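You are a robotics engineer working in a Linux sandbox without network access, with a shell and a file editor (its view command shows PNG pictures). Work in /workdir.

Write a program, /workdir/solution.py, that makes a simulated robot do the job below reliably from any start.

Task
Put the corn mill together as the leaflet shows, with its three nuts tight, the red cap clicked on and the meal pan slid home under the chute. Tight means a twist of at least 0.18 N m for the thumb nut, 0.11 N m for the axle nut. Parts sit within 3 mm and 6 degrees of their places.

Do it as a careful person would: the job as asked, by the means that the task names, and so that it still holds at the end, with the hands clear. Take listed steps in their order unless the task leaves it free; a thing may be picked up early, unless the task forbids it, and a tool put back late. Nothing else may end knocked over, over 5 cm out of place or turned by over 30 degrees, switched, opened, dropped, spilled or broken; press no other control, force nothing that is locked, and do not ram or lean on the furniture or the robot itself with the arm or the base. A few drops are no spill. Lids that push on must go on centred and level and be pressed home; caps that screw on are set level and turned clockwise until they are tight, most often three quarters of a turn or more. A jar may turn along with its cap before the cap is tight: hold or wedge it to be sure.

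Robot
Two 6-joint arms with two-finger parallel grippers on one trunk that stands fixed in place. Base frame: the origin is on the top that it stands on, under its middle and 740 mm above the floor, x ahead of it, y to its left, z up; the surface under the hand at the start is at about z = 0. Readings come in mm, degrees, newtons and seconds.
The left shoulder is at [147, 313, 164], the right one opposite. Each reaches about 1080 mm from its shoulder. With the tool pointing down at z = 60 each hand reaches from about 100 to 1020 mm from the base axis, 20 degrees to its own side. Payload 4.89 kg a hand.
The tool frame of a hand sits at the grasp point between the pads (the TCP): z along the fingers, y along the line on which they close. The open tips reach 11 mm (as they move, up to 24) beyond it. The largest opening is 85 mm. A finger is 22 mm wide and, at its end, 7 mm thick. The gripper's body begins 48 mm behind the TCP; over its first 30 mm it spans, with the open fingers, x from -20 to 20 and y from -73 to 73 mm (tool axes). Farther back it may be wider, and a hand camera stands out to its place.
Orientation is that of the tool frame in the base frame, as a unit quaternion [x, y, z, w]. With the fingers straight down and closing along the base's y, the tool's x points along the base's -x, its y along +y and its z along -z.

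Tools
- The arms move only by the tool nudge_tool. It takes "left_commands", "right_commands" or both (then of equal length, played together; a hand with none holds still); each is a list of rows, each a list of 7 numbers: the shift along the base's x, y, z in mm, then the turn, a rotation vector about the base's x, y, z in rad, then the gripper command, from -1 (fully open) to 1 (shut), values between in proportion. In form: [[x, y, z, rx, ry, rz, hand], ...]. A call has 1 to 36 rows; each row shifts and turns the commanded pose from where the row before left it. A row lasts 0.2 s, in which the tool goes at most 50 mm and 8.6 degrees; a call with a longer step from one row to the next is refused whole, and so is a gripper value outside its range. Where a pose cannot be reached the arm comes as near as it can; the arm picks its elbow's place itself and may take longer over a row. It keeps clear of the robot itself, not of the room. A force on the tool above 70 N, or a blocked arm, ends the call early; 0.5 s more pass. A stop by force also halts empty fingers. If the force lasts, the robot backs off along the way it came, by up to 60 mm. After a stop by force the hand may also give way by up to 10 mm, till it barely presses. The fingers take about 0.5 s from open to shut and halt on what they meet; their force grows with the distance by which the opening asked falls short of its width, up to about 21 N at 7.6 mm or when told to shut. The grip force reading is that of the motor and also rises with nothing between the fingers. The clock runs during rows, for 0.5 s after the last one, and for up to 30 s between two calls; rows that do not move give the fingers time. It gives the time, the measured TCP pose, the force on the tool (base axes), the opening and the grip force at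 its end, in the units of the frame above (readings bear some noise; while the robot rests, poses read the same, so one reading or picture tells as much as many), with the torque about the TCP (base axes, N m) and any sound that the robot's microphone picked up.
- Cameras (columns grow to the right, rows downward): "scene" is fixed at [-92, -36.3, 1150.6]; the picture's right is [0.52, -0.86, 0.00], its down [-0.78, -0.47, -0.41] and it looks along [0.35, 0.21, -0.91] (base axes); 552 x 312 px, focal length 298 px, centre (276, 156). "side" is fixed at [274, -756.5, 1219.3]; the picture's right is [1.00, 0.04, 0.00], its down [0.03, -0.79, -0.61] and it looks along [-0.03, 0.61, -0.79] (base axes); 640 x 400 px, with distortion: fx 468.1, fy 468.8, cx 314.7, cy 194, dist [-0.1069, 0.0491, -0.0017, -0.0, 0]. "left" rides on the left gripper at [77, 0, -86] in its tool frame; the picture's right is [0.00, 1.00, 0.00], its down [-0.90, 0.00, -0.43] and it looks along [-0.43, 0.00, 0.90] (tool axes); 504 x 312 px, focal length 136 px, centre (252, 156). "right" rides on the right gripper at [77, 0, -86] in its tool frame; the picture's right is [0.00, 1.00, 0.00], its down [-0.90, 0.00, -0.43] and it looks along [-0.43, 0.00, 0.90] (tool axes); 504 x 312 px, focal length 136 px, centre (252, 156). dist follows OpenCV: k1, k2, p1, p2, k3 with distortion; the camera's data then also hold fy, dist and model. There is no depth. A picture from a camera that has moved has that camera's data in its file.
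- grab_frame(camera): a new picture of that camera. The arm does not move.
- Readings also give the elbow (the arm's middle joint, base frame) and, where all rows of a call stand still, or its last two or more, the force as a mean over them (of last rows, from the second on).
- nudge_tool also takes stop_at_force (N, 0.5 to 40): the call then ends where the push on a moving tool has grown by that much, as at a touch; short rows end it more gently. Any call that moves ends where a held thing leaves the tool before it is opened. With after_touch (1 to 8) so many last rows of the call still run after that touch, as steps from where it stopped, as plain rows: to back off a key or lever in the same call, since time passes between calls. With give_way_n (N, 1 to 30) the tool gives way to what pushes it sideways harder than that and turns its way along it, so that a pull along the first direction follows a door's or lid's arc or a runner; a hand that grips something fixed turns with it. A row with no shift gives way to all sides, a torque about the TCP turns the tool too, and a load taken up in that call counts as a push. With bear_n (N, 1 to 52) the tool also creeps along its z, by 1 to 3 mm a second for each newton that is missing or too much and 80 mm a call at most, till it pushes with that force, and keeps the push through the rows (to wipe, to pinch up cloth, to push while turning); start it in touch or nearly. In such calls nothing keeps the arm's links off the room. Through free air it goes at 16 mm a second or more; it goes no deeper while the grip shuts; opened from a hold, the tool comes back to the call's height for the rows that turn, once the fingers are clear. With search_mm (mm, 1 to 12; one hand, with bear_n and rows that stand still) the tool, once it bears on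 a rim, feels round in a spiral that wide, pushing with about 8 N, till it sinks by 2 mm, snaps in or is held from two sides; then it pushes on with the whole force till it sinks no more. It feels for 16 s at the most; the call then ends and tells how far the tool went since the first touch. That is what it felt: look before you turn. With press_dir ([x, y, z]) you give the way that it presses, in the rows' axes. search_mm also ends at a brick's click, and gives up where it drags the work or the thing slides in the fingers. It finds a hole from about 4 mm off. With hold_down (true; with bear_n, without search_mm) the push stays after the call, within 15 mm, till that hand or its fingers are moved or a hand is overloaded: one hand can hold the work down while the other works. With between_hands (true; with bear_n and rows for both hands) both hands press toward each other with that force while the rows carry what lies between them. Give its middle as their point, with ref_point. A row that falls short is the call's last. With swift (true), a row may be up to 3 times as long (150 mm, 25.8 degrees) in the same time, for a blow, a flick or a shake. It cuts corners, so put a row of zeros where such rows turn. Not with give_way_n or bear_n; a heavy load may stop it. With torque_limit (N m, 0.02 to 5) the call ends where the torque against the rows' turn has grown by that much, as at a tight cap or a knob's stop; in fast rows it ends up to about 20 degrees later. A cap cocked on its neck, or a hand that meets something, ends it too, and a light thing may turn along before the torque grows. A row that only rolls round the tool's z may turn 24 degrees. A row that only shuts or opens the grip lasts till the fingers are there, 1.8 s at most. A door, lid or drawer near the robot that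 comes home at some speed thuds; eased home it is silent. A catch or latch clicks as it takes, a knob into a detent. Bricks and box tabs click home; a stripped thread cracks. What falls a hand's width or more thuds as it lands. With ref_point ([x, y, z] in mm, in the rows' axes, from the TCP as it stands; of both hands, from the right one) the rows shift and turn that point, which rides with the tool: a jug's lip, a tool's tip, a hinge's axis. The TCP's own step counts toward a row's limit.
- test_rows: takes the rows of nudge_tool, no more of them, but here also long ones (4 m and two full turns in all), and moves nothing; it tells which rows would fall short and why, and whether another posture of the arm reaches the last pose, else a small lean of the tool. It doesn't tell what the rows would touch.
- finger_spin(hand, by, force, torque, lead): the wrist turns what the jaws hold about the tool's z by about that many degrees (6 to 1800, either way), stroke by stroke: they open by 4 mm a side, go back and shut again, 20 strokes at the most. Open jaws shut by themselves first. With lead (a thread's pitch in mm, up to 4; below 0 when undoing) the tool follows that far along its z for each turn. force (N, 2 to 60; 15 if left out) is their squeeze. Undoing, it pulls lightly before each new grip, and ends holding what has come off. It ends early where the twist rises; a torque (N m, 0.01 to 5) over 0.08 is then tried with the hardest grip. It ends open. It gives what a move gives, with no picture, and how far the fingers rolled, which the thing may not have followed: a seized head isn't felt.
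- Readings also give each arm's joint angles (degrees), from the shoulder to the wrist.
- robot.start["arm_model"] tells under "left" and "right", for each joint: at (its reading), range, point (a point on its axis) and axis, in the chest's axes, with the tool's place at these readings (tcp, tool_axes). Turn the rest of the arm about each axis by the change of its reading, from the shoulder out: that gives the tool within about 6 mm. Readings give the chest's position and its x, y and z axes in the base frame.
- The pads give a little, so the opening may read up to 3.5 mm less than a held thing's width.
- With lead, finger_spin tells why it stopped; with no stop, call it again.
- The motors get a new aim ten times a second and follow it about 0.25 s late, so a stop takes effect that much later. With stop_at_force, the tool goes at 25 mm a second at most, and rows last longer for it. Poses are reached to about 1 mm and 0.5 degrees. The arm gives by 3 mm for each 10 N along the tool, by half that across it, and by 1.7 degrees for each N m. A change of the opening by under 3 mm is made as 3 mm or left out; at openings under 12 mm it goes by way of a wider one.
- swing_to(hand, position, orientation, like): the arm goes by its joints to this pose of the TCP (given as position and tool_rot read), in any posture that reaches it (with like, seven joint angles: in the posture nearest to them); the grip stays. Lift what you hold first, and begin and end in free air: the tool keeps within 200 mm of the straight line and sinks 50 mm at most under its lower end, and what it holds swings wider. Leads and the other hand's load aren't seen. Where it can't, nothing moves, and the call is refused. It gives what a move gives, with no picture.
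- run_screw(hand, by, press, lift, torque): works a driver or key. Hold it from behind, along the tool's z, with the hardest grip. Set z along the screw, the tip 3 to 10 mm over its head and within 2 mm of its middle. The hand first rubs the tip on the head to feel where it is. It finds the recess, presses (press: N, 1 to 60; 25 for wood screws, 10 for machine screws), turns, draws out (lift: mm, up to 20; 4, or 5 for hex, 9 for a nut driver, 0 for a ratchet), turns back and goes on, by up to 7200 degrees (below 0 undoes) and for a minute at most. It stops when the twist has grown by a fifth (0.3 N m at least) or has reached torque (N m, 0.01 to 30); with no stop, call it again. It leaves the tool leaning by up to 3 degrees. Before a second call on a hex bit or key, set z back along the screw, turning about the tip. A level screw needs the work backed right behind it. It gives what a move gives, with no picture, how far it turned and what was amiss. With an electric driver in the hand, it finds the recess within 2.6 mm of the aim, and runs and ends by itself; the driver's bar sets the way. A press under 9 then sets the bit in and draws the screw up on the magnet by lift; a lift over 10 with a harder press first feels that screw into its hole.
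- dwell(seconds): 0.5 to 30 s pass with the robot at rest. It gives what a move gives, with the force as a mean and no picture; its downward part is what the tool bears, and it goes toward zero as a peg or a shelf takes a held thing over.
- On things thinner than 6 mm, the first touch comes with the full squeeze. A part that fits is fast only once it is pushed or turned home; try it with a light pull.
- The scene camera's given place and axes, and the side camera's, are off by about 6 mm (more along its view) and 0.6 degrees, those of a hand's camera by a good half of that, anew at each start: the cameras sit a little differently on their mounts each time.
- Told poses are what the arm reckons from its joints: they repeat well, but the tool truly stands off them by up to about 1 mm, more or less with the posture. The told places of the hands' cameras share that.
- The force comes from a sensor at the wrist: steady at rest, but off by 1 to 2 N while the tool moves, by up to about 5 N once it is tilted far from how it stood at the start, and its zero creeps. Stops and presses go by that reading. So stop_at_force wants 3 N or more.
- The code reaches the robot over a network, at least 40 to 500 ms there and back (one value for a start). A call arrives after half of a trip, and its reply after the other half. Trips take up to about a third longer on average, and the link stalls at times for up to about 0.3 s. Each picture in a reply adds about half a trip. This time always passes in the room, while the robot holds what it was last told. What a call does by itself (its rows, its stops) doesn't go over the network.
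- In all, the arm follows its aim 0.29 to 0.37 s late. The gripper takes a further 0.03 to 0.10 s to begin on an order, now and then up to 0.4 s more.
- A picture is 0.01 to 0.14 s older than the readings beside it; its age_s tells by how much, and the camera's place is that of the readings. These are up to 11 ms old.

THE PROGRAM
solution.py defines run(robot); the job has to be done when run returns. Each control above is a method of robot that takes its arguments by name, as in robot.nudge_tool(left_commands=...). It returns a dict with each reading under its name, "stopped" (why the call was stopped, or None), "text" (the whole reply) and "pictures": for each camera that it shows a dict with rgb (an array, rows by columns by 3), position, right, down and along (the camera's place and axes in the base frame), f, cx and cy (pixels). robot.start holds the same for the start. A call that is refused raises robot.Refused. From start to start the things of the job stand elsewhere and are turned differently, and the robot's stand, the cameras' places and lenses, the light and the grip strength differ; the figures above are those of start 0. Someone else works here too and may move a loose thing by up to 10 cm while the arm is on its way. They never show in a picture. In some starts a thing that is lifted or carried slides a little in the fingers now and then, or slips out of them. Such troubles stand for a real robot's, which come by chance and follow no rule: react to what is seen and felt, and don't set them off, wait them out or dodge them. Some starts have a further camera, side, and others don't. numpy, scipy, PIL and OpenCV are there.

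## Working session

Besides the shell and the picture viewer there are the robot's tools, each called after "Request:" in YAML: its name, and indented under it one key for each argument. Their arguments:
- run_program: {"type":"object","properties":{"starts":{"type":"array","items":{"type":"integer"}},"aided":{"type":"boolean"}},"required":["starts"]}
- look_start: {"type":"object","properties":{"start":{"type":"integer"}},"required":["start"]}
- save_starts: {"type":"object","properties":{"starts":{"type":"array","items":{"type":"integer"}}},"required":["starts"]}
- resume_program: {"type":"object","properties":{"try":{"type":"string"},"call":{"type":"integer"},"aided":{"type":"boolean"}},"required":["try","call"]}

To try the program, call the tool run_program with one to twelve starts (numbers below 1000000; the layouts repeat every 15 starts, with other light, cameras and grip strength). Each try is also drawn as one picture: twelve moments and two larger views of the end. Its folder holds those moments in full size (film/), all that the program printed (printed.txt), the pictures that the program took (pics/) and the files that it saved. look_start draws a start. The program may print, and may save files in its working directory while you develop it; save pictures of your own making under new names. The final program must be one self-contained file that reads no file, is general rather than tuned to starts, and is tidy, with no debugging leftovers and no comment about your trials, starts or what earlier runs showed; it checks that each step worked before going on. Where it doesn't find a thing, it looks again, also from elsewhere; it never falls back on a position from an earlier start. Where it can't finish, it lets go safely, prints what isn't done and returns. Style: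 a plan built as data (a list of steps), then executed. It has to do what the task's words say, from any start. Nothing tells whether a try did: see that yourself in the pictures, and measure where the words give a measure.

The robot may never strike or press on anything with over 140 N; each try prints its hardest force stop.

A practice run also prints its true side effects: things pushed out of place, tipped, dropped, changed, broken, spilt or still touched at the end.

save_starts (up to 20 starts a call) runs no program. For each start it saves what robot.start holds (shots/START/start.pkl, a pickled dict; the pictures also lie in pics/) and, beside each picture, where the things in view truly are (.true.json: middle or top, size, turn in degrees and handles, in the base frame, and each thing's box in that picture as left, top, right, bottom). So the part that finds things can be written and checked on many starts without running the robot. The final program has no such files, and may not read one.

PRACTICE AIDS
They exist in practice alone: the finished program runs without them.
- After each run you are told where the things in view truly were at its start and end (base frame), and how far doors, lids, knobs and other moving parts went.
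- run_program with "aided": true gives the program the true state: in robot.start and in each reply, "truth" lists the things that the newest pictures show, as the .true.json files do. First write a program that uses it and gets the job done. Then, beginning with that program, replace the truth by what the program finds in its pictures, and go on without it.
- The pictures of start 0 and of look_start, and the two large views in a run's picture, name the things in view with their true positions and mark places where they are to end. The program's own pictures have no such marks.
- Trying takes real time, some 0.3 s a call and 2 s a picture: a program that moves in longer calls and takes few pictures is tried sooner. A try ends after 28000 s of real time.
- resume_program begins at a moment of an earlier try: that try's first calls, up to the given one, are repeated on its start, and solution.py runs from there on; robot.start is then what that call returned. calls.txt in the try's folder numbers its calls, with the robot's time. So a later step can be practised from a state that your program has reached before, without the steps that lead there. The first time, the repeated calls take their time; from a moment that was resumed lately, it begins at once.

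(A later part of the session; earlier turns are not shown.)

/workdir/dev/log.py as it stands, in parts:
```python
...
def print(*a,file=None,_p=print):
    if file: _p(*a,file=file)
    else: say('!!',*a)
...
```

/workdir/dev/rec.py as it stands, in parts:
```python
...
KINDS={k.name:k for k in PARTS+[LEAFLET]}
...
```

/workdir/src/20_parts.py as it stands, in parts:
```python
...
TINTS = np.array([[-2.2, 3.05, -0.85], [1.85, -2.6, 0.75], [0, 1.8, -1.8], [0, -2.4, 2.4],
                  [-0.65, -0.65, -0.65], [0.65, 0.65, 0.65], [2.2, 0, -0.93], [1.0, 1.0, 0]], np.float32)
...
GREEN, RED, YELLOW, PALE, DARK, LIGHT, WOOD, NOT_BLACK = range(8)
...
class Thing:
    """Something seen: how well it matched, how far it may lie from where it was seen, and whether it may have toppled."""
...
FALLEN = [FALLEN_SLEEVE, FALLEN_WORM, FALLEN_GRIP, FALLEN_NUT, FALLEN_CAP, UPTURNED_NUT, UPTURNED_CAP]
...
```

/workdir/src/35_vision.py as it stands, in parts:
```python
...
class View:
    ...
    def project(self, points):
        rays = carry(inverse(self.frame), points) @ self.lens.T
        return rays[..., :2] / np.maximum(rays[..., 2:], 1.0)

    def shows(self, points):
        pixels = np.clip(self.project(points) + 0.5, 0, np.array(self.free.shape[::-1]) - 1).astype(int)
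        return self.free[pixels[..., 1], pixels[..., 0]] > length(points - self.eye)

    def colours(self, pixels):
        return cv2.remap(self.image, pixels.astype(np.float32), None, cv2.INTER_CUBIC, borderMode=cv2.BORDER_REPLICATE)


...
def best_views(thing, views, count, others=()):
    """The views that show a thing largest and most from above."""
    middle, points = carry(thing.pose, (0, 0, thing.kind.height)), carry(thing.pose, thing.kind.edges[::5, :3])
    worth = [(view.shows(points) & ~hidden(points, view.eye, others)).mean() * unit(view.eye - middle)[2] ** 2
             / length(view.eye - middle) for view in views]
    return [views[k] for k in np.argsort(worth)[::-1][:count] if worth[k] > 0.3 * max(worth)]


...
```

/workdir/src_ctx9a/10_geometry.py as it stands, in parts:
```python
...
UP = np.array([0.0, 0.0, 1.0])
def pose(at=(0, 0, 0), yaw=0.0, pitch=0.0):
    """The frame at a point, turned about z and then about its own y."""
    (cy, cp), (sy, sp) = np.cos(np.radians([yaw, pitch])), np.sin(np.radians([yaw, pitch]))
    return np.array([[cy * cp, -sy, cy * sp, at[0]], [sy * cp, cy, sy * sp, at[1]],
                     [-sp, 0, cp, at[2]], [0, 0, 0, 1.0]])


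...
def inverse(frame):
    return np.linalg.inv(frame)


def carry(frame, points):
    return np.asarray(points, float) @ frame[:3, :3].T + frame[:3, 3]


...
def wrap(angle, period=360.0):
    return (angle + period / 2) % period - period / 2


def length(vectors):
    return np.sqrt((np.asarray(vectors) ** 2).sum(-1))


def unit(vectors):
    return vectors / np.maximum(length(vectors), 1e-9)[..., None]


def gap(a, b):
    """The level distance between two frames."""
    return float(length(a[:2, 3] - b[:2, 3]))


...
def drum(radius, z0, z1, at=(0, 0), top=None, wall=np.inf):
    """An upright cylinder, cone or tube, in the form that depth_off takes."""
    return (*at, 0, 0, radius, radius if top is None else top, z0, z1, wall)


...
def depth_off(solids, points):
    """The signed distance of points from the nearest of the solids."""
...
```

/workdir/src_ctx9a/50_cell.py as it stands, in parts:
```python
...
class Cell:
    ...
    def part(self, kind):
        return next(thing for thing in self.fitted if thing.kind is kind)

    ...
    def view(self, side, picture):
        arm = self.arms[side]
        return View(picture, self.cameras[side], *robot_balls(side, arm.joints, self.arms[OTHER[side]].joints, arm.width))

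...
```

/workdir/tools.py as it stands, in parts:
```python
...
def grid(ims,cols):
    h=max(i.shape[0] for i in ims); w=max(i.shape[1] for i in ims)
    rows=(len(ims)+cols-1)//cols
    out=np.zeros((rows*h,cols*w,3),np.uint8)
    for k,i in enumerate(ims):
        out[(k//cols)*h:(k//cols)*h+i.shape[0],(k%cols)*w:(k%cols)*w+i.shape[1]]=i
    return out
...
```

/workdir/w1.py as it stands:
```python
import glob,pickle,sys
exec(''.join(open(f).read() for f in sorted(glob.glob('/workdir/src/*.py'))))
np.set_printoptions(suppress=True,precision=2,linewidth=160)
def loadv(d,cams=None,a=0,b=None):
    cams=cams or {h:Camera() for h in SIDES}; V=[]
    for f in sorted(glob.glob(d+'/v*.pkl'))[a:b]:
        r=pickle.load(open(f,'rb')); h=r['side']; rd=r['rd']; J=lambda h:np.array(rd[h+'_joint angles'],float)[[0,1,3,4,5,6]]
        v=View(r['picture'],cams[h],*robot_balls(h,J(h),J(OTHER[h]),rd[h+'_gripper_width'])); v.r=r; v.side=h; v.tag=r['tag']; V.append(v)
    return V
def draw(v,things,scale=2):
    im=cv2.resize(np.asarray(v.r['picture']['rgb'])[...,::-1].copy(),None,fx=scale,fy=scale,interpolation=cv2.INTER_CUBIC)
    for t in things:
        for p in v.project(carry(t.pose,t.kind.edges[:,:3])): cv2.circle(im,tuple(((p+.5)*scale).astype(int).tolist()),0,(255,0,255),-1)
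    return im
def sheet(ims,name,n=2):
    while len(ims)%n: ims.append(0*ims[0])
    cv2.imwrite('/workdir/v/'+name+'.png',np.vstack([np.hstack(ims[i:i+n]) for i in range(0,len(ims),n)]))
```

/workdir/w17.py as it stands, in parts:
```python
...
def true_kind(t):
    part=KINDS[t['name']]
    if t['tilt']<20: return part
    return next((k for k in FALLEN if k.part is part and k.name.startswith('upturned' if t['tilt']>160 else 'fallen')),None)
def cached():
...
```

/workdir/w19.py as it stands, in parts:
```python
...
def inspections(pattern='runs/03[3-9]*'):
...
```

```bash
cd /workdir && cat w21.py; sed -n 1,60p w12.py; time python w20.py "grip cap" close "True"
```

```text
exec(open('w20.py').read().split("if __name__=='__main__':\n    table")[0])
name=sys.argv[1]; seen=set(); D=[]
for d,nm,t,A,B,known in inspections():
    if nm==name and (d,tuple(t['centre'])) not in seen and len(A)>2: seen.add((d,tuple(t['centre']))); D.append((d,t,A,known))
# mean profile across the true outline for raw and normalised tint
PART=KINDS[name]; F=next(k for k in FALLEN if k.part is PART)
ims=[]
for d,t,A,known in D[::3]+[x for x in D if x[1]['tilt']>20][:6]:
    for v in A[:2]:
        c=v.project(np.array(t['centre'],float)).round(); p=cv2.getRectSubPix(v.image,(35,35),tuple(map(float,c))); T=TINTS[F.shape.tint]
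        for x in (p@T,(p@T)/(p.mean(-1)+.05),(p@T)/(p.max(-1)+.05)):
            ims.append(cv2.resize((x/np.percentile(x,97)*220).clip(0,255).astype(np.uint8),None,fx=3,fy=3,interpolation=cv2.INTER_CUBIC))
sheet(ims,'w21',12)
# build a cache of calibrated views with truth, per run
exec(open('w1.py').read())
import os
def cams_for(d):
    f=d+'/cams.pkl'
    if os.path.exists(f): c,m=pickle.load(open(f,'rb')); return {h:Camera(c[h]) for h in SIDES},Thing(MILL,m,doubt=0)
    cams={h:Camera() for h in SIDES}; V=loadv(d,cams,0,45); mills=[]
    for h in SIDES:
        L=[v for v in V if v.tag=='cal' and v.side==h and round(v.r['rd'][h+'_position'][2]) in (139,140,141,214,215,216)][:6]
        mill=Map(L,3.).candidates(MILL,1)[0]; mill.pose=pose(mill.pose[:3,3])
        for reach in (5,2): mill=fit(mill,L,standing(MILL,rise=.7),reach=reach,camera=cams[h])
        mills.append(mill)
    pickle.dump(({h:cams[h].correction for h in SIDES},mills[0].pose),open(f,'wb')); return cams_for(d)
KINDS={k.name:k for k in PARTS+[LEAFLET]}
def true_pose(t):
    P=pose((*t['centre'][:2],t['foot_top_z'][0]),t['yaw'])
    return {'meal pan':P@pose(yaw=90),'mill crank':P@pose((-16.5,0,0)),'leaflet':P@pose(yaw=90)@pose((-96.5,0,0))}.get(t['name'],P)
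def known_in(views,mill,but):
    T={}
    for v in views:
        for t in v.r['truth']:
            if t['name'] in KINDS and length(np.array(t['centre'])-but)>1: T[t['name'],tuple(np.round(np.array(t['centre'])/8))]=t
    return [mill]+[Thing(KINDS[t['name']],true_pose(t)) for t in T.values()]
def groups(dirs,prefix='lying '):
    for d in dirs:
        cams,mill=cams_for(d); V=loadv(d,cams); i=0
        while i<len(V):
            if V[i].tag.startswith(prefix):
                name=V[i].tag[len(prefix):]; j=i
                while j<len(V) and V[j].tag in (prefix+name,'close '+name): j+=1
                W=V[i:j]; i=j; T=[t for v in W for t in v.r['truth'] if t['name']==name]
                if T:
                    mid=np.mean([v.r['rd'][v.side+'_position'] for v in W[:4]],0); t=min(T,key=lambda t:length(np.array(t['centre'][:2])-mid[:2]))
                    yield d,name,t,[v for v in W if v.tag.startswith(prefix)],[v for v in W if v.tag.startswith('close')],known_in(W,mill,np.array(t['centre']))
            else: i+=1
DIRS=sorted(glob.glob('runs/028*')+glob.glob('runs/032*'))
if __name__=='__main__':
    X=[];Y=[]
    for d,name,t,A,B,known in groups(DIRS):
        if name in('crank grip','thumb nut','grip cap','feed worm'): print(d[-3:],name,t['centre'],t['tilt'],len(A),len(B),[round(v.eye[2]) for v in A+B])
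        if name=='crank grip' and A:
            v=A[0]; im=v.image; hp=im-cv2.GaussianBlur(im,(0,0),5); ok=cv2.erode(((abs(im-1).max(-1)<.2)&np.isinf(v.free)).astype(np.uint8),np.ones((15,15)))>0
            e,u=np.linalg.eigh(np.cov(hp[ok].T)); X.append(u[:,2]*np.sign(u[0,2])*e[2]**.5)
            c=np.array(t['centre'])*[1,1,0]; a=np.linspace(0,6.28,40); ring=lambda r:v.colours(v.project(c+r*np.c_[np.cos(a),np.sin(a),0*a])[None])[0]
            Y.append([np.median(v.colours(v.project(c+[0,0,25]+5*np.c_[np.cos(a),np.sin(a),0*a])[None])[0],0),np.median(ring(25),0),np.median(ring(50),0)])
    print('grain',np.array(X)*100); print(np.array(Y).reshape(len(Y),-1))
t60 grip 0.42(0.66) | fall 0.41(0.49) | uptu*0.38(0.47) e0.9 -0.03 BAD
t61 grip*0.58(0.69) e1.7 | fall 0.47(0.59) | uptu 0.32(0.47) 0.11 
t61 grip*0.54(0.72) e0.8 | fall 0.43(0.58) | uptu 0.33(0.48) 0.11 
t61 grip*0.64(0.71) e0.6 | fall 0.46(0.62) | uptu 0.34(0.48) 0.18 
t62 grip*0.54(0.72) e0.3 | fall 0.33(0.56) | uptu 0.28(0.47) 0.20 
t62 grip*0.58(0.72) e1.0 | fall 0.35(0.53) | uptu 0.31(0.49) 0.23 
t62 grip*0.56(0.72) e0.0 | fall 0.32(0.55) | uptu 0.32(0.47) 0.24 
t64 grip*0.65(0.68) e0.5 | fall 0.32(0.50) | uptu 0.30(0.42) 0.32 
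t64 grip*0.66(0.66) e1.4 | fall 0.37(0.53) | uptu 0.35(0.43) 0.29 
t64 grip*0.55(0.65) e1.4 | fall 0.31(0.52) | uptu 0.25(0.43) 0.23 
t66 grip*0.57(0.73) e0.7 | fall 0.42(0.56) | uptu 0.35(0.49) 0.15 
t66 grip*0.52(0.71) e0.5 | fall 0.43(0.53) | uptu 0.34(0.49) 0.08 
t66 grip*0.47(0.75) e0.6 | fall 0.37(0.54) | uptu 0.30(0.48) 0.10 
t66 grip*0.49(0.68) e0.4 | fall 0.39(0.54) | uptu 0.31(0.46) 0.09 
t66 grip 0.37(0.60) | fall 0.55(0.50) | uptu*0.54(0.50) e0.8 -0.02 BAD
t66 grip 0.27(0.62) | fall*0.36(0.45) e0.9 y-27 2nd 0.32 | uptu 0.21(0.39) 0.09 
t66 grip 0.20(0.65) | fall*0.54(0.59) e0.7 y163 2nd 0.36 | uptu 0.16(0.45) 0.35 
t66 grip*0.51(0.72) e0.3 | fall 0.36(0.57) | uptu 0.31(0.47) 0.15 
t67 grip*0.46(0.78) e1.7 | fall 0.51(0.62) | uptu 0.43(0.58) -0.05 BAD
t67 grip*0.64(0.66) e1.5 | fall 0.45(0.56) | uptu 0.42(0.47) 0.20 
t67 grip*0.64(0.71) e0.6 | fall 0.40(0.52) | uptu 0.40(0.48) 0.24 
t67 grip 0.20(0.45) | fall 0.57(0.40) | uptu*0.52(0.50) e1.4 -0.05 BAD
t67 grip 0.19(0.49) | fall*0.37(0.36) e1.0 y159 2nd 0.33 | uptu 0.20(0.30) 0.17 
t67 grip*0.55(0.62) e0.9 | fall 0.34(0.44) | uptu 0.35(0.37) 0.21 
t69 grip*0.45(0.69) e1.2 | fall 0.43(0.51) | uptu 0.35(0.48) 0.01 
t69 grip*0.43(0.67) e0.3 | fall 0.35(0.56) | uptu 0.28(0.43) 0.09 
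grip cap close 4 bad of 26
real	0m11.505s
user	0m10.817s
sys	0m0.785s
```

View /workdir/v/w21.png

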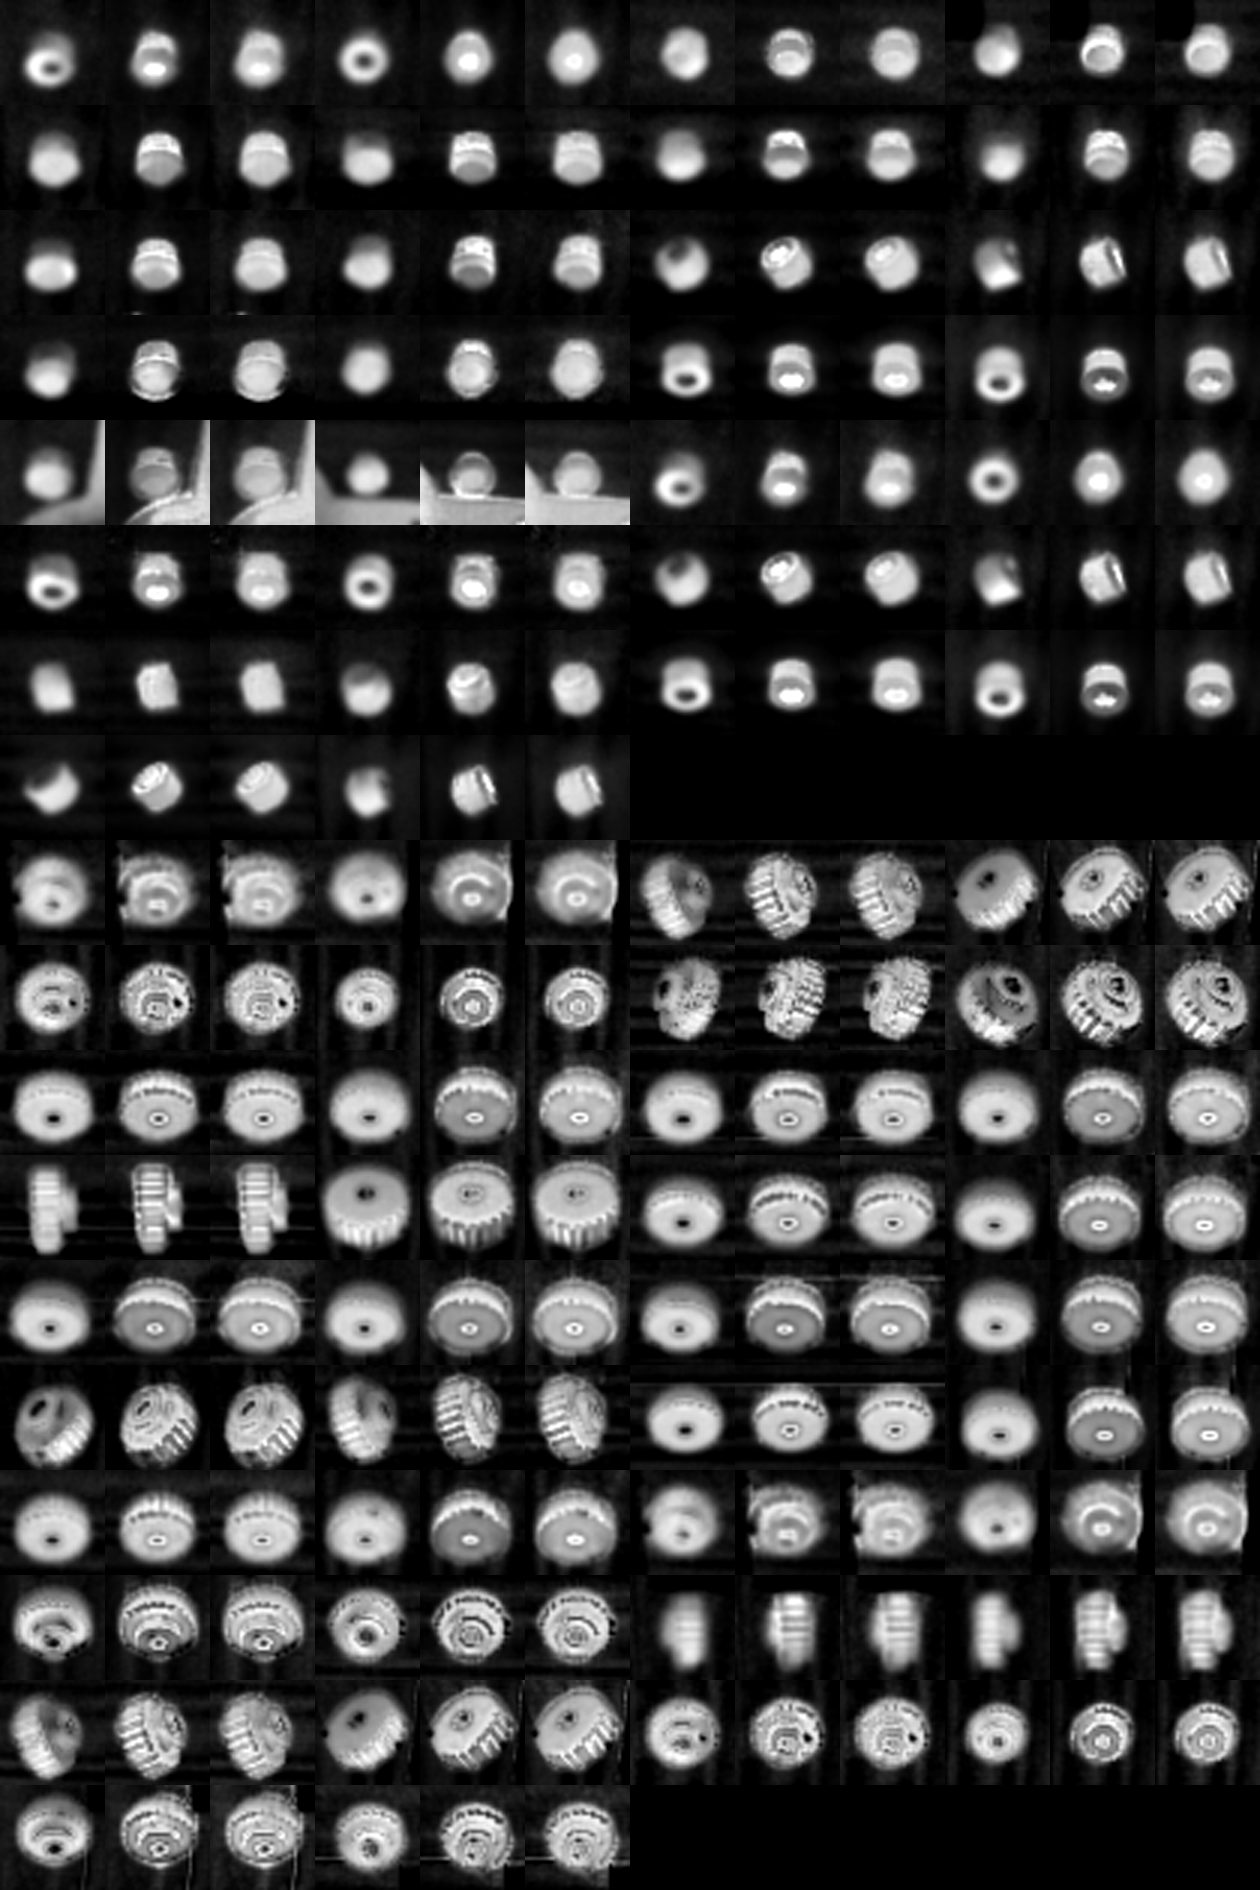

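```bash
cd /workdir && diff src_ctx9a/20_parts.py src/20_parts.py; diff src_ctx9a/35_vision.py src/35_vision.py; diff src_ctx9a/50_cell.py src/50_cell.py; diff src_ctx9a/60_carry.py src/60_carry.py; cat w1.py; python -c "import cv2;print(cv2.__version__)"
```

```text
54,62c54,69
< def flanks(radius, x0, x1, axis, tint):
<     """The outline along a cylinder that lies along x, with its axis at that height."""
<     return np.vstack([band(x0, x1, 0.97 * radius, axis - shows * radius / 4, tint, shows) for shows in (FAR_SIDE, NEAR_SIDE)])
< 
< 
< def butt(radius, x, axis, tint, showing=(FAR_SIDE, NEAR_SIDE)):
<     """The outline across the end of such a cylinder."""
<     ends = np.sign(x) * np.array([(abs(x), -radius / 2), (abs(x), radius / 2)])
<     return np.vstack([sides(ends, axis - shows * 0.95 * radius, tint, shows, trim=0) for shows in showing])
---
> def outline(solids, bore, way):
>     """Points and normals along the outline of a round part and the mouths of its bore, as seen from one way."""
>     aside, rows = unit(np.cross(UP, way + 1e-6)), []
>     for *_, r0, r1, z0, z1, _ in solids:
>         for sign in (1, -1):
>             ends = np.array([[*(sign * radius * aside + z * UP), *(sign * aside)] for radius, z in ((r0, z0), (r1, z1))])
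>             rows += [np.linspace(*ends, 2 * int((z1 - z0) / 2.5) + 1)[1::2], rim(r0, z0, sign * way), rim(r1, z1, sign * way)]
>     rows = np.vstack(rows)
>     rays = (rows[:, :3] + 0.4 * rows[:, 3:])[:, None] + np.arange(-30, 30, 0.7)[:, None] * way
>     mouths = [rim(-radius, z, -np.sign(way[2]) * way) for radius, z in bore if way[2] * (z - 1) > 0 and abs(way[2]) > 0.35]
>     return np.vstack([rows[depth_off(solids, rays).min(1) > 0.25], *mouths])
> 
> 
> def rim(radius, z, way):
>     points = circle(radius, z, LIGHT)
>     return np.c_[points[:, :3], unit(np.cross(way, np.cross(UP, points[:, 3:5] @ np.eye(2, 3))))]
92a100
>     shape: "Turned" = None
95a104
>         self.upright = self.turn @ self.becomes.upright if self.becomes else pose()
162c171,191
< def lying(kind, period, grip_at, edges):
---
> @dataclass
> class Turned:
>     """A round part's exact shape: its drums, the (radius, height) of the mouths of its bore, and its colour."""
>     solids: list
>     bore: list
>     tint: int
> 
>     def edges(self, frame, eye):
>         """Its edges as seen from the eye, when it lies in that frame."""
>         rows = outline(self.solids, self.bore, unit(carry(inverse(frame), eye) - np.ptp(np.array(self.solids)[:, 6:8]) / 2 * UP))
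>         return edge_rows(carry(frame, rows[:, :3])[:, :2], unit(rows[:, 3:] @ frame[:2, :3].T), carry(frame, rows[:, :3])[:, 2:], self.tint, ALL_ROUND)
> 
> 
> def toppled(name, period, grip_at, solid, becomes, turn, shape):
>     upright = turn @ becomes.upright
>     edges = shape.edges(upright, (0, 1, 1e3))
>     edges[:, 2] = np.round(edges[:, 2] / 4.5) * 4.5
>     return Kind(name, period, Hold(becomes.hold.width, 1.5, ((grip_at, 0), (grip_at, 180))), [solid], [edges], becomes=becomes, turn=turn, shape=shape)
> 
> 
> def lying(kind, period, grip_at, shape):
165,166c194
<     return Kind(f"fallen {kind.name}", period, Hold(2 * radius, 1.5, ((grip_at, 0), (grip_at, 180))),
<                 [block(-half, half, -radius, radius, 0, 2 * radius)], edges, becomes=kind, turn=pose((-half, 0, radius), pitch=90))
---
>     return toppled(f"fallen {kind.name}", period, grip_at, block(-half, half, -radius, radius, 0, 2 * radius), kind, pose((-half, 0, radius), pitch=90), shape)
169c197
< def upturned(fallen, grip_at, edges):
---
> def upturned(fallen, grip_at):
172,173c200
<     return Kind(f"upturned {fallen.part.name}", 30, Hold(2 * radius, 1.5, ((grip_at, 0), (grip_at, 180))),
<                 [drum(radius, 0, height)], edges, becomes=fallen, turn=pose((-radius, 0, height / 2), pitch=90))
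---
>     return toppled(f"upturned {fallen.part.name}", 30, grip_at, drum(radius, 0, height), fallen, pose((-radius, 0, height / 2), pitch=90), fallen.shape)
182,188c209,213
< FALLEN_WORM = lying(WORM, 180, 0, [flanks(15, -19, 19, 17.5, PALE), *(butt(17, x, 17.5, PALE) for x in (-19, 19))])
< FALLEN_GRIP = lying(GRIP, 180, 0, [flanks(13, -18, 18, 13.5, WOOD), *(butt(11.5, x, 13.5, WOOD, [FAR_SIDE]) for x in (-20, 20))])
< FALLEN_NUT = lying(THUMB_NUT, 360, 4, [flanks(13.6, -1.5, 7.5, 14, YELLOW), butt(13.6, 7.5, 14, YELLOW), butt(8, -7.5, 14, YELLOW),
<                                        *(sides([(-1.5, y), (-1.5, y - 3)], 22, YELLOW, ALL_ROUND, trim=0) for y in (13, -10))])
< FALLEN_CAP = lying(CAP, 360, 2, [flanks(9, -7, 5, 9, RED), butt(9, -7, 9, RED), butt(7.5, 7, 9, RED)])
< UPTURNED_NUT = upturned(FALLEN_NUT, -3, [circle(13.6, 8.5, YELLOW), round_hole(3.2, 15), circle(13, 0.7, YELLOW, NEAR_SIDE)])
< UPTURNED_CAP = upturned(FALLEN_CAP, 1.5, [circle(8.7, 14, RED), round_hole(3.5, 14), circle(8.7, 2, RED, NEAR_SIDE)])
---
> FALLEN_WORM = lying(WORM, 180, 0, Turned([drum(15.5, 0, 38)], [], PALE))
> FALLEN_GRIP = lying(GRIP, 180, 0, Turned([drum(11.7, 0, 13, top=13.5), drum(13.5, 13, 27), drum(13.5, 27, 40, top=11.7)], [], WOOD))
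> FALLEN_NUT = lying(THUMB_NUT, 360, 4, Turned([drum(8, 0, 6), drum(13.6, 6, 15)], [(3, 0), (3, 15)], YELLOW))
> FALLEN_CAP = lying(CAP, 360, 2, Turned([drum(9, 0, 11), drum(9, 11, 14, top=6)], [(4.3, 0)], RED))
> UPTURNED_NUT, UPTURNED_CAP = upturned(FALLEN_NUT, -3), upturned(FALLEN_CAP, 1.5)
90c90,92
<         edges, points = thing.kind.edges, carry(thing.pose, thing.kind.edges[:, :3])
---
>         kind = thing.kind
>         edges = kind.shape.edges(kind.upright, carry(inverse(thing.pose), view.eye)) if kind.shape else kind.edges
>         points = carry(thing.pose, edges[:, :3])
94c96
<             showing[showing] = ~hidden(points[showing], view.eye, others if thing.kind.becomes else [thing, *others])
---
>             showing[showing] = ~hidden(points[showing], view.eye, others if kind.becomes else [thing, *others])
import glob,pickle,sys
exec(''.join(open(f).read() for f in sorted(glob.glob('/workdir/src/*.py'))))
np.set_printoptions(suppress=True,precision=2,linewidth=160)
def loadv(d,cams=None,a=0,b=None):
    cams=cams or {h:Camera() for h in SIDES}; V=[]
    for f in sorted(glob.glob(d+'/v*.pkl'))[a:b]:
        r=pickle.load(open(f,'rb')); h=r['side']; rd=r['rd']; J=lambda h:np.array(rd[h+'_joint angles'],float)[[0,1,3,4,5,6]]
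        v=View(r['picture'],cams[h],*robot_balls(h,J(h),J(OTHER[h]),rd[h+'_gripper_width'])); v.r=r; v.side=h; v.tag=r['tag']; V.append(v)
    return V
def draw(v,things,scale=2):
    im=cv2.resize(np.asarray(v.r['picture']['rgb'])[...,::-1].copy(),None,fx=scale,fy=scale,interpolation=cv2.INTER_CUBIC)
    for t in things:
        for p in v.project(carry(t.pose,t.kind.edges[:,:3])): cv2.circle(im,tuple(((p+.5)*scale).astype(int).tolist()),0,(255,0,255),-1)
    return im
def sheet(ims,name,n=2):
    while len(ims)%n: ims.append(0*ims[0])
    cv2.imwrite('/workdir/v/'+name+'.png',np.vstack([np.hstack(ims[i:i+n]) for i in range(0,len(ims),n)]))
4.12.0
```

```bash
cd /workdir && mkdir -p src_ctx9b && cp src/* src_ctx9b/ && cp src_ctx9a/20_parts.py src_ctx9a/35_vision.py src/ && cat > w22.py <<'E'
exec(open('w19.py').read().split("if __name__=='__main__':\n    ims=[]; seen")[0])
import time
SHAPES={'grip cap':([drum(9,0,11,wall=4.7),drum(9,11,14,top=6)],RED),'thumb nut':([drum(8,0,6,wall=5),drum(13.6,6,15,wall=10.6)],YELLOW)}
def upright(kind): return kind.turn@upright(kind.becomes) if kind.becomes else pose()
PAR=dict(a=.45,bore=.4,blur=.9,slack=3)
def likeness(thing,view,dbg=None):
    solids,tint=SHAPES[thing.kind.part.name]; part=thing.kind.part
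    frame=thing.pose@upright(thing.kind); middle=carry(frame,(0,0,part.height/2)); way=unit(middle-view.eye)
    aside=unit(np.cross(way,UP+[1e-3,0,0])); axes=np.array([aside,np.cross(way,aside)])
    half=int(part.radius+8); s=PAR['slack']; grid=np.mgrid[-half-s:half+s+1,-half-s:half+s+1].transpose(2,1,0)
    plane=middle+grid@axes; colours=view.colours(view.project(plane)); raw=colours@TINTS[tint]; pure=raw/(colours.max(-1)+.05)
    inner=plane[s:-s,s:-s]; steps=carry(inverse(frame),inner[...,None,:]+unit(inner-view.eye)[...,None,:]*np.arange(-16,16,.6)[:,None])
    depth=depth_off(solids,steps); cover=np.clip(.5-depth.min(-1),0,1); first=(depth<np.maximum(depth.min(-1,keepdims=True),0)+.01).argmax(-1)
    hits=np.take_along_axis(steps,first[...,None,None],2)[:,:,0]
    rise=(depth_off(solids,hits+.5*frame[2,:3])-depth_off(solids,hits-.5*frame[2,:3]))
    hull=depth_off([(*s_[:-1],np.inf) for s_ in solids],hits)
    shade=cover*(PAR['a']+(1-PAR['a'])*rise.clip(-.3,1))*np.where(hull<-1.5,PAR['bore'],1)
    blur=PAR['blur']*length(middle-view.eye)/view.lens[0,0]
    D=[cv2.GaussianBlur(x.astype(np.float32),(0,0),blur) for x in (shade,cover)]
    S=[cv2.matchTemplate(x.astype(np.float32),d,cv2.TM_CCOEFF_NORMED) for x,d in zip((raw,pure),D)]
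    tot=S[0]+S[1]; r,c=np.unravel_index(tot.argmax(),tot.shape)
    if dbg is not None: dbg+=[cv2.resize((x/x.max()*255).clip(0,255).astype(np.uint8),(88,88),interpolation=cv2.INTER_CUBIC) for x in (raw[r:r+2*half+1,c:c+2*half+1],D[0],pure[r:r+2*half+1,c:c+2*half+1],D[1])]
    return np.array([S[0][r,c],S[1][r,c]])
def data(name,which='close'):
    seen=set(); D=[(d,nm,t,(A if which=='close' else B),known) for d,nm,t,A,B,known in inspections() if nm==name]
    if which=='far': D+=[(d,nm,t,A,known) for d,nm,t,A,B,known in cached() if nm==name]
    for d,nm,t,A,known in D:
        key=(d,tuple(t['centre']))
        if key in seen or len(A)<2: continue
        seen.add(key); yield d,t,A,known
if __name__=='__main__':
    name=sys.argv[1]; ims=[]
    for d,t,A,known in data(name,sys.argv[2]):
        K=true_kind(t) or KINDS[name]; P=pose((*t['centre'][:2],0)); out=[]; best={}; A=best_views(Thing(K.part,P),A,4)
        for kind in [K.part]+[k for k in FALLEN if k.part is K.part]:
            R=[(np.mean([likeness(Thing(kind,P@pose(yaw=y)),v) for v in A],0),y) for y in (range(0,360,20) if kind.period==360 else [0])]
            s,y=best[kind]=max(R,key=lambda r:r[0].sum())
            out.append(kind.name.split()[0][:4]+('*' if kind is K else ' ')+f"{s[0]:.3f} {s[1]:.3f}"+(f" y{wrap(y-t['yaw']-90):.0f} flip {[r[0].mean() for r in R if r[1]==(y+180)%360][0]-s.mean():.3f}" if kind is K and kind.period>90 else ''))
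        margin=best[K][0]-np.max([s for k,(s,y) in best.items() if k is not K],0)
        print(d[-2:],len(A),' | '.join(out),(margin*100).round(1),'BAD'*int(margin.sum()<0),flush=True)
        if t['tilt']>20 or len(ims)<33 or margin.sum()<0: [likeness(Thing(K,P@pose(yaw=best[K][1])),v,ims) for v in (A*4)[:4]]
    sheet(ims,'w22',16)
E
time python w22.py "grip cap" close
```

```text
60 4 grip 0.931 0.975 | fall 0.923 0.973 | uptu*0.964 0.977 [3.3 0.1] 
61 4 grip*0.964 0.972 | fall 0.964 0.964 | uptu 0.909 0.965 [0.1 0.6] 
61 4 grip*0.973 0.966 | fall 0.969 0.965 | uptu 0.892 0.964 [0.4 0.2] 
61 4 grip*0.963 0.961 | fall 0.960 0.960 | uptu 0.901 0.961 [0.3 0. ] 
62 4 grip*0.976 0.979 | fall 0.967 0.972 | uptu 0.888 0.977 [0.9 0.2] 
62 4 grip*0.979 0.978 | fall 0.974 0.972 | uptu 0.903 0.979 [ 0.5 -0.1] 
62 4 grip*0.977 0.974 | fall 0.969 0.969 | uptu 0.901 0.976 [ 0.8 -0.2] 
64 4 grip*0.974 0.972 | fall 0.964 0.965 | uptu 0.901 0.973 [ 1.  -0.1] 
64 4 grip*0.973 0.975 | fall 0.965 0.965 | uptu 0.912 0.974 [0.9 0.1] 
64 4 grip*0.974 0.970 | fall 0.966 0.964 | uptu 0.890 0.969 [0.8 0. ] 
66 4 grip*0.979 0.982 | fall 0.971 0.973 | uptu 0.912 0.979 [0.8 0.4] 
66 4 grip*0.978 0.979 | fall 0.967 0.972 | uptu 0.906 0.981 [ 1.1 -0.2] 
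66 4 grip*0.973 0.979 | fall 0.972 0.975 | uptu 0.911 0.976 [0.1 0.3] 
66 4 grip*0.976 0.979 | fall 0.971 0.973 | uptu 0.894 0.979 [0.5 0. ] 
66 4 grip 0.912 0.962 | fall 0.899 0.949 | uptu*0.969 0.963 [5.8 0. ] 
66 4 grip 0.953 0.963 | fall*0.962 0.972 y171 flip -0.001 | uptu 0.838 0.959 [0.9 1. ] 
66 4 grip 0.956 0.953 | fall*0.963 0.972 y169 flip -0.006 | uptu 0.867 0.953 [0.8 1.9] 
66 4 grip*0.973 0.977 | fall 0.969 0.969 | uptu 0.889 0.977 [ 0.5 -0. ] 
67 4 grip*0.969 0.921 | fall 0.967 0.926 | uptu 0.908 0.942 [ 0.2 -2.2] BAD
67 4 grip*0.976 0.984 | fall 0.972 0.973 | uptu 0.911 0.981 [0.4 0.3] 
67 4 grip*0.982 0.983 | fall 0.977 0.974 | uptu 0.907 0.983 [0.5 0. ] 
67 4 grip 0.900 0.974 | fall 0.885 0.960 | uptu*0.967 0.975 [6.8 0.1] 
67 4 grip 0.950 0.956 | fall*0.961 0.968 y-167 flip -0.007 | uptu 0.852 0.956 [1.1 1.2] 
67 4 grip*0.970 0.974 | fall 0.959 0.969 | uptu 0.910 0.973 [1.1 0.1] 
69 4 grip*0.730 0.513 | fall 0.750 0.543 | uptu 0.699 0.545 [-2.  -3.2] BAD
69 4 grip*0.577 0.412 | fall 0.596 0.438 | uptu 0.566 0.441 [-1.9 -2.9] BAD
real	0m31.039s
user	0m29.877s
sys	0m1.146s
```

View /workdir/v/w22.png

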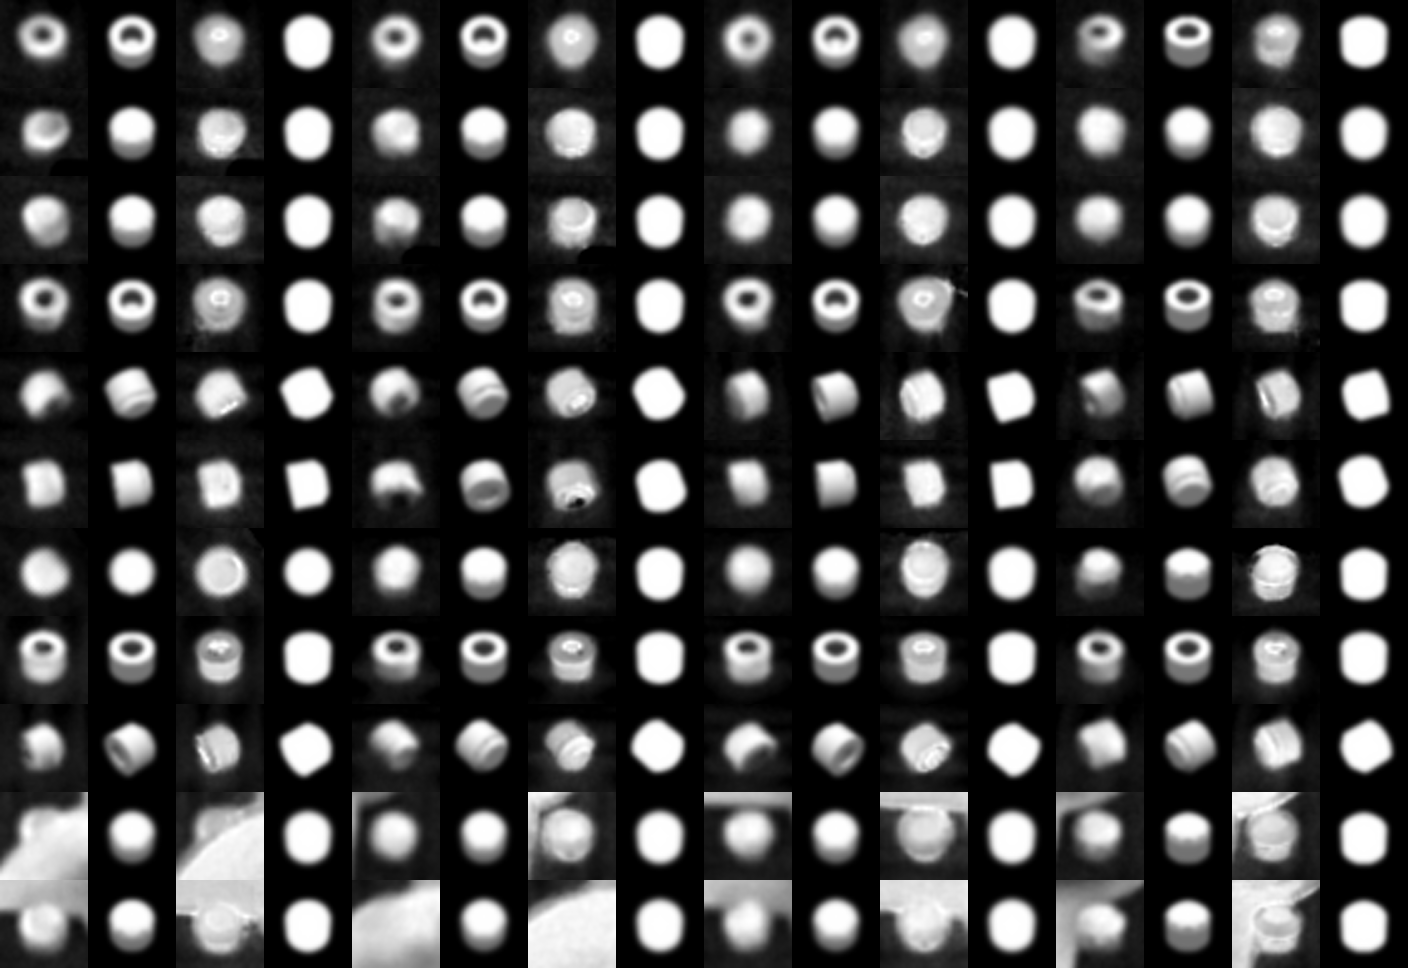

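```bash
cd /workdir && cat > w23.py <<'E'
exec(open('w22.py').read().split("if __name__=='__main__':\n    name")[0])
PAR=dict(a=.45,dark=.3,blur=.9,r=9,h=11,top=6,bore=4.3,hub=8,mix=.5)
def shape(name):
    p=PAR
    if name=='grip cap': return [drum(p['r'],0,p['h']),drum(p['r'],p['h'],14,top=p['top'])],drum(p['bore'],-1,10),RED
    return [drum(p['hub'],0,p['h']),drum(p['r'],p['h'],15,top=p['top'])],drum(p['bore'],-1,16),YELLOW
def likeness(thing,view,others=(),dbg=None):
    solids,bore,tint=shape(thing.kind.part.name); part=thing.kind.part
    frame=thing.pose@upright(thing.kind); middle=carry(frame,(0,0,part.height/2)); way=unit(middle-view.eye)
    aside=unit(np.cross(way,UP+[1e-3,0,0])); half=int(part.radius+7); s=3
    plane=middle+np.mgrid[-half-s:half+s+1,-half-s:half+s+1].T@[aside,np.cross(way,aside)]
    colours=view.colours(view.project(plane)); raw=colours@TINTS[tint]; pure=raw/(colours.max(-1)+.05)
    inner=plane[s:-s,s:-s]; rays=unit(inner-view.eye); steps=carry(inverse(frame),inner[...,None,:]+rays[...,None,:]*np.arange(-16,16,.7)[:,None])
    depth=depth_off(solids,steps); cover=np.clip(.5-depth.min(-1),0,1); first=(depth<np.maximum(depth.min(-1,keepdims=True),0)+.01).argmax(-1)
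    hits=np.take_along_axis(steps,first[...,None,None],2)[:,:,0]
    rise=(depth_off(solids,hits+.5*frame[2,:3])-depth_off(solids,hits-.5*frame[2,:3]))
    shade=cover*np.where(depth_off([bore],hits)<0,PAR['dark'],PAR['a']+(1-PAR['a'])*rise)
    clear=view.shows(inner)
    for o in others:
        if gap(o.pose,thing.pose)<o.kind.radius+80:
            clear&=depth_off(o.kind.solids,carry(inverse(o.pose),inner[...,None,:]+rays[...,None,:]*np.arange(-90,30,4)[:,None])).min(-1)>4
    if (clear*cover).sum()<.6*cover.sum(): return np.full(2,np.nan)
    blur=PAR['blur']*length(middle-view.eye)/view.lens[0,0]
    D=[cv2.GaussianBlur(x.astype(np.float32),(0,0),blur) for x in (shade,cover)]
    S=[cv2.matchTemplate(x.astype(np.float32),d,cv2.TM_CCOEFF_NORMED,mask=clear.astype(np.float32)) for x,d in zip((raw,pure),D)]
    tot=S[0]+S[1]; r,c=np.unravel_index(tot.argmax(),tot.shape)
    if dbg is not None: dbg+=[cv2.resize((clear*x/x.max()*255).clip(0,255).astype(np.uint8),(88,88),interpolation=cv2.INTER_CUBIC) for x in (raw[r:r+2*half+1,c:c+2*half+1],D[0],pure[r:r+2*half+1,c:c+2*half+1],D[1])]
    return np.array([S[0][r,c],S[1][r,c]])
def report(name,which):
    ims=[]
    for d,t,A,known in data(name,which):
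        K=true_kind(t) or KINDS[name]; P=pose((*t['centre'][:2],0)); out=[]; best={}; A=best_views(Thing(K.part,P),A,4)
        for kind in [K.part]+[k for k in FALLEN if k.part is K.part]:
            R=[(np.nanmean([likeness(Thing(kind,P@pose(yaw=y)),v,known) for v in A],0),y) for y in (range(0,360,20) if kind.period==360 else [0])]
            s,y=best[kind]=max(R,key=lambda r:r[0].sum())
            out.append(kind.name.split()[0][:4]+('*' if kind is K else ' ')+f"{s[0]:.3f} {s[1]:.3f}"+(f" y{wrap(y-t['yaw']+90):.0f} flip {[r[0].mean() for r in R if r[1]==(y+180)%360][0]-s.mean():.3f}" if kind is K and kind.period>90 else ''))
        margin=best[K][0]-np.max([s for k,(s,y) in best.items() if k is not K],0)
        print(d[-2:],len(A),' | '.join(out),(margin*100).round(1),'BAD'*int(margin.sum()<0),flush=True)
        if t['tilt']>20 or len(ims)<17 or margin.sum()<0: [likeness(Thing(K,P@pose(yaw=best[K][1])),v,known,ims) for v in (A*4)[:4]]
    sheet(ims,'w23',16)
def tune(name,keys):
    D=[]; n=0
    for d,t,A,known in data(name):
        K=true_kind(t); P=pose((*t['centre'][:2],0))
        if K is None or K is K.part and (n:=n+1)%3: continue
        y=max(range(0,360,10) if K.period==360 else [0],key=lambda y:np.nanmean([likeness(Thing(K,P@pose(yaw=y)),v) for v in A]))
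        if np.nanmean([likeness(Thing(K,P@pose(yaw=y)),v) for v in A])>.85: D+=[(Thing(K,P@pose(yaw=y)),v) for v in A[:4]]
    f=lambda:np.nanmean([likeness(*x) for x in D]); b=f()
    for sc in (1,1,.5,.5):
        for k,st in keys.items():
            for sg in (1,-1):
                while True:
                    PAR[k]+=sg*st*sc; c=f()
                    if c>b+1e-5: b=c
                    else: PAR[k]-=sg*st*sc; break
    print(b,{k:round(v,2) for k,v in PAR.items()})
if __name__=='__main__':
    name=sys.argv[1]
    if name=='thumb nut': PAR.update(r=13.6,top=13.6,h=6,bore=3)
    tune(name,dict(a=.1,dark=.1,blur=.15,r=.4,h=1,top=.6,bore=.4,**(dict(hub=.6) if name=='thumb nut' else {})))
    report(name,'close')
E
(python w23.py "grip cap" > a.txt 2>&1; cp v/w23.png v/w23c.png) & python w23.py "thumb nut" > b.txt 2>&1; wait; cat a.txt b.txt
```

```text
0.9743932 {'a': 0.5, 'dark': 0.15, 'blur': 1.42, 'r': 9.0, 'h': 11.0, 'top': 5.4, 'bore': 4.1, 'hub': 8, 'mix': 0.5}
60 4 grip 0.927 0.983 | fall 0.918 0.981 | uptu*0.978 0.984 [5.1 0.1] 
61 4 grip*0.985 0.987 | fall 0.979 0.983 | uptu 0.919 0.984 [0.7 0.3] 
61 4 grip*0.987 0.984 | fall 0.984 0.982 | uptu 0.907 0.984 [ 0.3 -0. ] 
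61 4 grip*0.988 0.982 | fall 0.979 0.986 | uptu 0.930 0.985 [ 0.9 -0.4] 
62 4 grip*0.980 0.984 | fall 0.975 0.976 | uptu 0.913 0.981 [0.5 0.3] 
62 4 grip*0.985 0.983 | fall 0.977 0.978 | uptu 0.920 0.984 [ 0.7 -0.1] 
62 4 grip*0.979 0.979 | fall 0.971 0.973 | uptu 0.928 0.979 [0.8 0.1] 
64 4 grip*0.980 0.979 | fall 0.969 0.971 | uptu 0.925 0.978 [1. 0.] 
64 4 grip*0.982 0.979 | fall 0.975 0.970 | uptu 0.937 0.979 [ 0.7 -0. ] 
64 4 grip*0.980 0.975 | fall 0.972 0.969 | uptu 0.914 0.976 [ 0.7 -0.1] 
66 4 grip*0.985 0.985 | fall 0.975 0.976 | uptu 0.934 0.981 [0.9 0.4] 
66 4 grip*0.982 0.983 | fall 0.975 0.974 | uptu 0.925 0.983 [ 0.7 -0.1] 
66 4 grip*0.976 0.982 | fall 0.973 0.979 | uptu 0.924 0.979 [0.2 0.2] 
66 4 grip*0.979 0.981 | fall 0.974 0.978 | uptu 0.912 0.981 [ 0.5 -0. ] 
66 4 grip 0.900 0.979 | fall 0.887 0.964 | uptu*0.980 0.980 [8. 0.] 
66 4 grip 0.955 0.971 | fall*0.971 0.978 y171 flip -0.003 | uptu 0.865 0.967 [1.6 0.7] 
66 4 grip 0.957 0.959 | fall*0.974 0.976 y-11 flip -0.007 | uptu 0.893 0.960 [1.7 1.6] 
66 4 grip*0.977 0.980 | fall 0.973 0.975 | uptu 0.916 0.980 [0.4 0. ] 
67 4 grip*0.978 0.976 | fall 0.983 0.969 | uptu 0.912 0.983 [-0.5 -0.7] BAD
67 4 grip*0.983 0.985 | fall 0.978 0.976 | uptu 0.939 0.983 [0.5 0.1] 
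67 4 grip*0.987 0.985 | fall 0.982 0.978 | uptu 0.925 0.985 [0.6 0.1] 
67 4 grip 0.901 0.976 | fall 0.877 0.968 | uptu*0.975 0.976 [7.5 0. ] 
67 4 grip 0.951 0.963 | fall*0.970 0.973 y-7 flip -0.010 | uptu 0.885 0.962 [1.9 1. ] 
67 4 grip*0.974 0.977 | fall 0.962 0.972 | uptu 0.937 0.975 [1.2 0.2] 
69 4 grip*0.953 0.823 | fall 0.967 0.871 | uptu 0.911 0.872 [-1.4 -4.9] BAD
69 4 grip*0.887 0.660 | fall 0.933 0.771 | uptu 0.887 0.759 [ -4.6 -11.1] BAD
0.95960975 {'a': 0.55, 'dark': -0.15, 'blur': 1.5, 'r': 14.0, 'h': 5.5, 'top': 13.9, 'bore': 2.8, 'hub': 7.7, 'mix': 0.5}
60 4 thum 0.968 0.973 | fall 0.915 0.933 | uptu*0.976 0.973 [0.7 0. ] 
60 4 thum 0.946 0.946 | fall 0.820 0.857 | uptu*0.972 0.951 [2.5 0.5] 
60 4 thum 0.767 0.852 | fall*0.983 0.965 y-180 flip -0.049 | uptu 0.765 0.854 [21.6 11.1] 
60 4 thum 0.831 0.873 | fall*0.960 0.941 y-180 flip -0.019 | uptu 0.664 0.740 [12.9  6.9] 
60 4 thum*0.988 0.965 | fall 0.911 0.922 | uptu 0.964 0.958 [2.4 0.7] 
60 4 thum*0.989 0.972 | fall 0.912 0.929 | uptu 0.959 0.958 [3.  1.5] 
61 4 thum 0.968 0.960 | fall 0.857 0.871 | uptu*0.976 0.960 [0.8 0. ] 
61 4 thum 0.950 0.947 | fall 0.831 0.879 | uptu*0.971 0.950 [2.1 0.3] 
61 4 thum 0.756 0.837 | fall*0.938 0.930 y0 flip -0.014 | uptu 0.606 0.698 [18.2  9.4] 
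61 4 thum 0.815 0.866 | fall*0.949 0.940 y-179 flip -0.021 | uptu 0.681 0.740 [13.4  7.4] 
61 4 thum*0.972 0.939 | fall 0.866 0.896 | uptu 0.915 0.916 [5.8 2.3] 
61 4 thum*0.969 0.928 | fall 0.862 0.883 | uptu 0.919 0.908 [5. 2.] 
62 4 thum*0.985 0.974 | fall 0.883 0.924 | uptu 0.974 0.966 [1.2 0.9] 
62 4 thum*0.986 0.975 | fall 0.886 0.927 | uptu 0.971 0.968 [1.5 0.7] 
62 4 thum*0.989 0.976 | fall 0.894 0.931 | uptu 0.972 0.969 [1.7 0.7] 
62 4 thum*0.985 0.976 | fall 0.890 0.930 | uptu 0.974 0.969 [1.1 0.7] 
64 4 thum*0.989 0.972 | fall 0.888 0.904 | uptu 0.977 0.963 [1.2 0.9] 
64 4 thum 0.956 0.963 | fall 0.848 0.887 | uptu*0.978 0.967 [2.2 0.4] 
64 4 thum 0.793 0.854 | fall*0.954 0.956 y10 flip -0.038 | uptu 0.681 0.775 [16.1 10.2] 
64 4 thum*0.991 0.973 | fall 0.832 0.849 | uptu 0.979 0.961 [1.2 1.1] 
64 4 thum*0.988 0.972 | fall 0.890 0.916 | uptu 0.974 0.962 [1.5 1. ] 
66 4 thum*0.985 0.964 | fall 0.892 0.924 | uptu 0.953 0.948 [3.2 1.6] 
66 4 thum 0.949 0.961 | fall 0.782 0.832 | uptu*0.969 0.964 [2.  0.3] 
66 4 thum 0.768 0.846 | fall*0.937 0.943 y10 flip -0.026 | uptu 0.590 0.718 [16.9  9.7] 
66 4 thum*0.982 0.965 | fall 0.880 0.909 | uptu 0.964 0.957 [1.8 0.8] 
66 4 thum 0.966 0.949 | fall 0.866 0.861 | uptu*0.972 0.949 [0.6 0.1] 
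66 4 thum 0.738 0.816 | fall*0.950 0.945 y-170 flip -0.046 | uptu 0.718 0.814 [21.2 12.9] 
66 4 thum*0.986 0.965 | fall 0.896 0.920 | uptu 0.967 0.961 [1.9 0.5] 
67 4 thum*0.986 0.936 | fall 0.820 0.799 | uptu 0.985 0.929 [0.1 0.7] 
67 4 thum 0.948 0.962 | fall 0.839 0.893 | uptu*0.978 0.964 [3.  0.2] 
67 4 thum 0.840 0.892 | fall*0.971 0.959 y-180 flip -0.018 | uptu 0.694 0.763 [13.1  6.7] 
67 4 thum 0.948 0.962 | fall 0.817 0.881 | uptu*0.972 0.962 [2.5 0.1] 
67 4 thum 0.866 0.899 | fall*0.957 0.960 y-170 flip -0.015 | uptu 0.721 0.767 [9.2 6.1] 
67 4 thum*0.987 0.972 | fall 0.881 0.926 | uptu 0.969 0.968 [1.9 0.4] 
68 4 thum*0.955 0.922 | fall 0.850 0.861 | uptu 0.945 0.917 [1.  0.4] 
68 4 thum*0.951 0.918 | fall 0.847 0.865 | uptu 0.937 0.911 [1.4 0.7] 
68 4 thum*0.966 0.941 | fall 0.877 0.898 | uptu 0.950 0.928 [1.6 1.3] 
69 4 thum*0.989 0.976 | fall 0.890 0.934 | uptu 0.973 0.968 [1.6 0.8] 
69 4 thum*0.988 0.973 | fall 0.891 0.932 | uptu 0.969 0.962 [1.9 1.2] 
```

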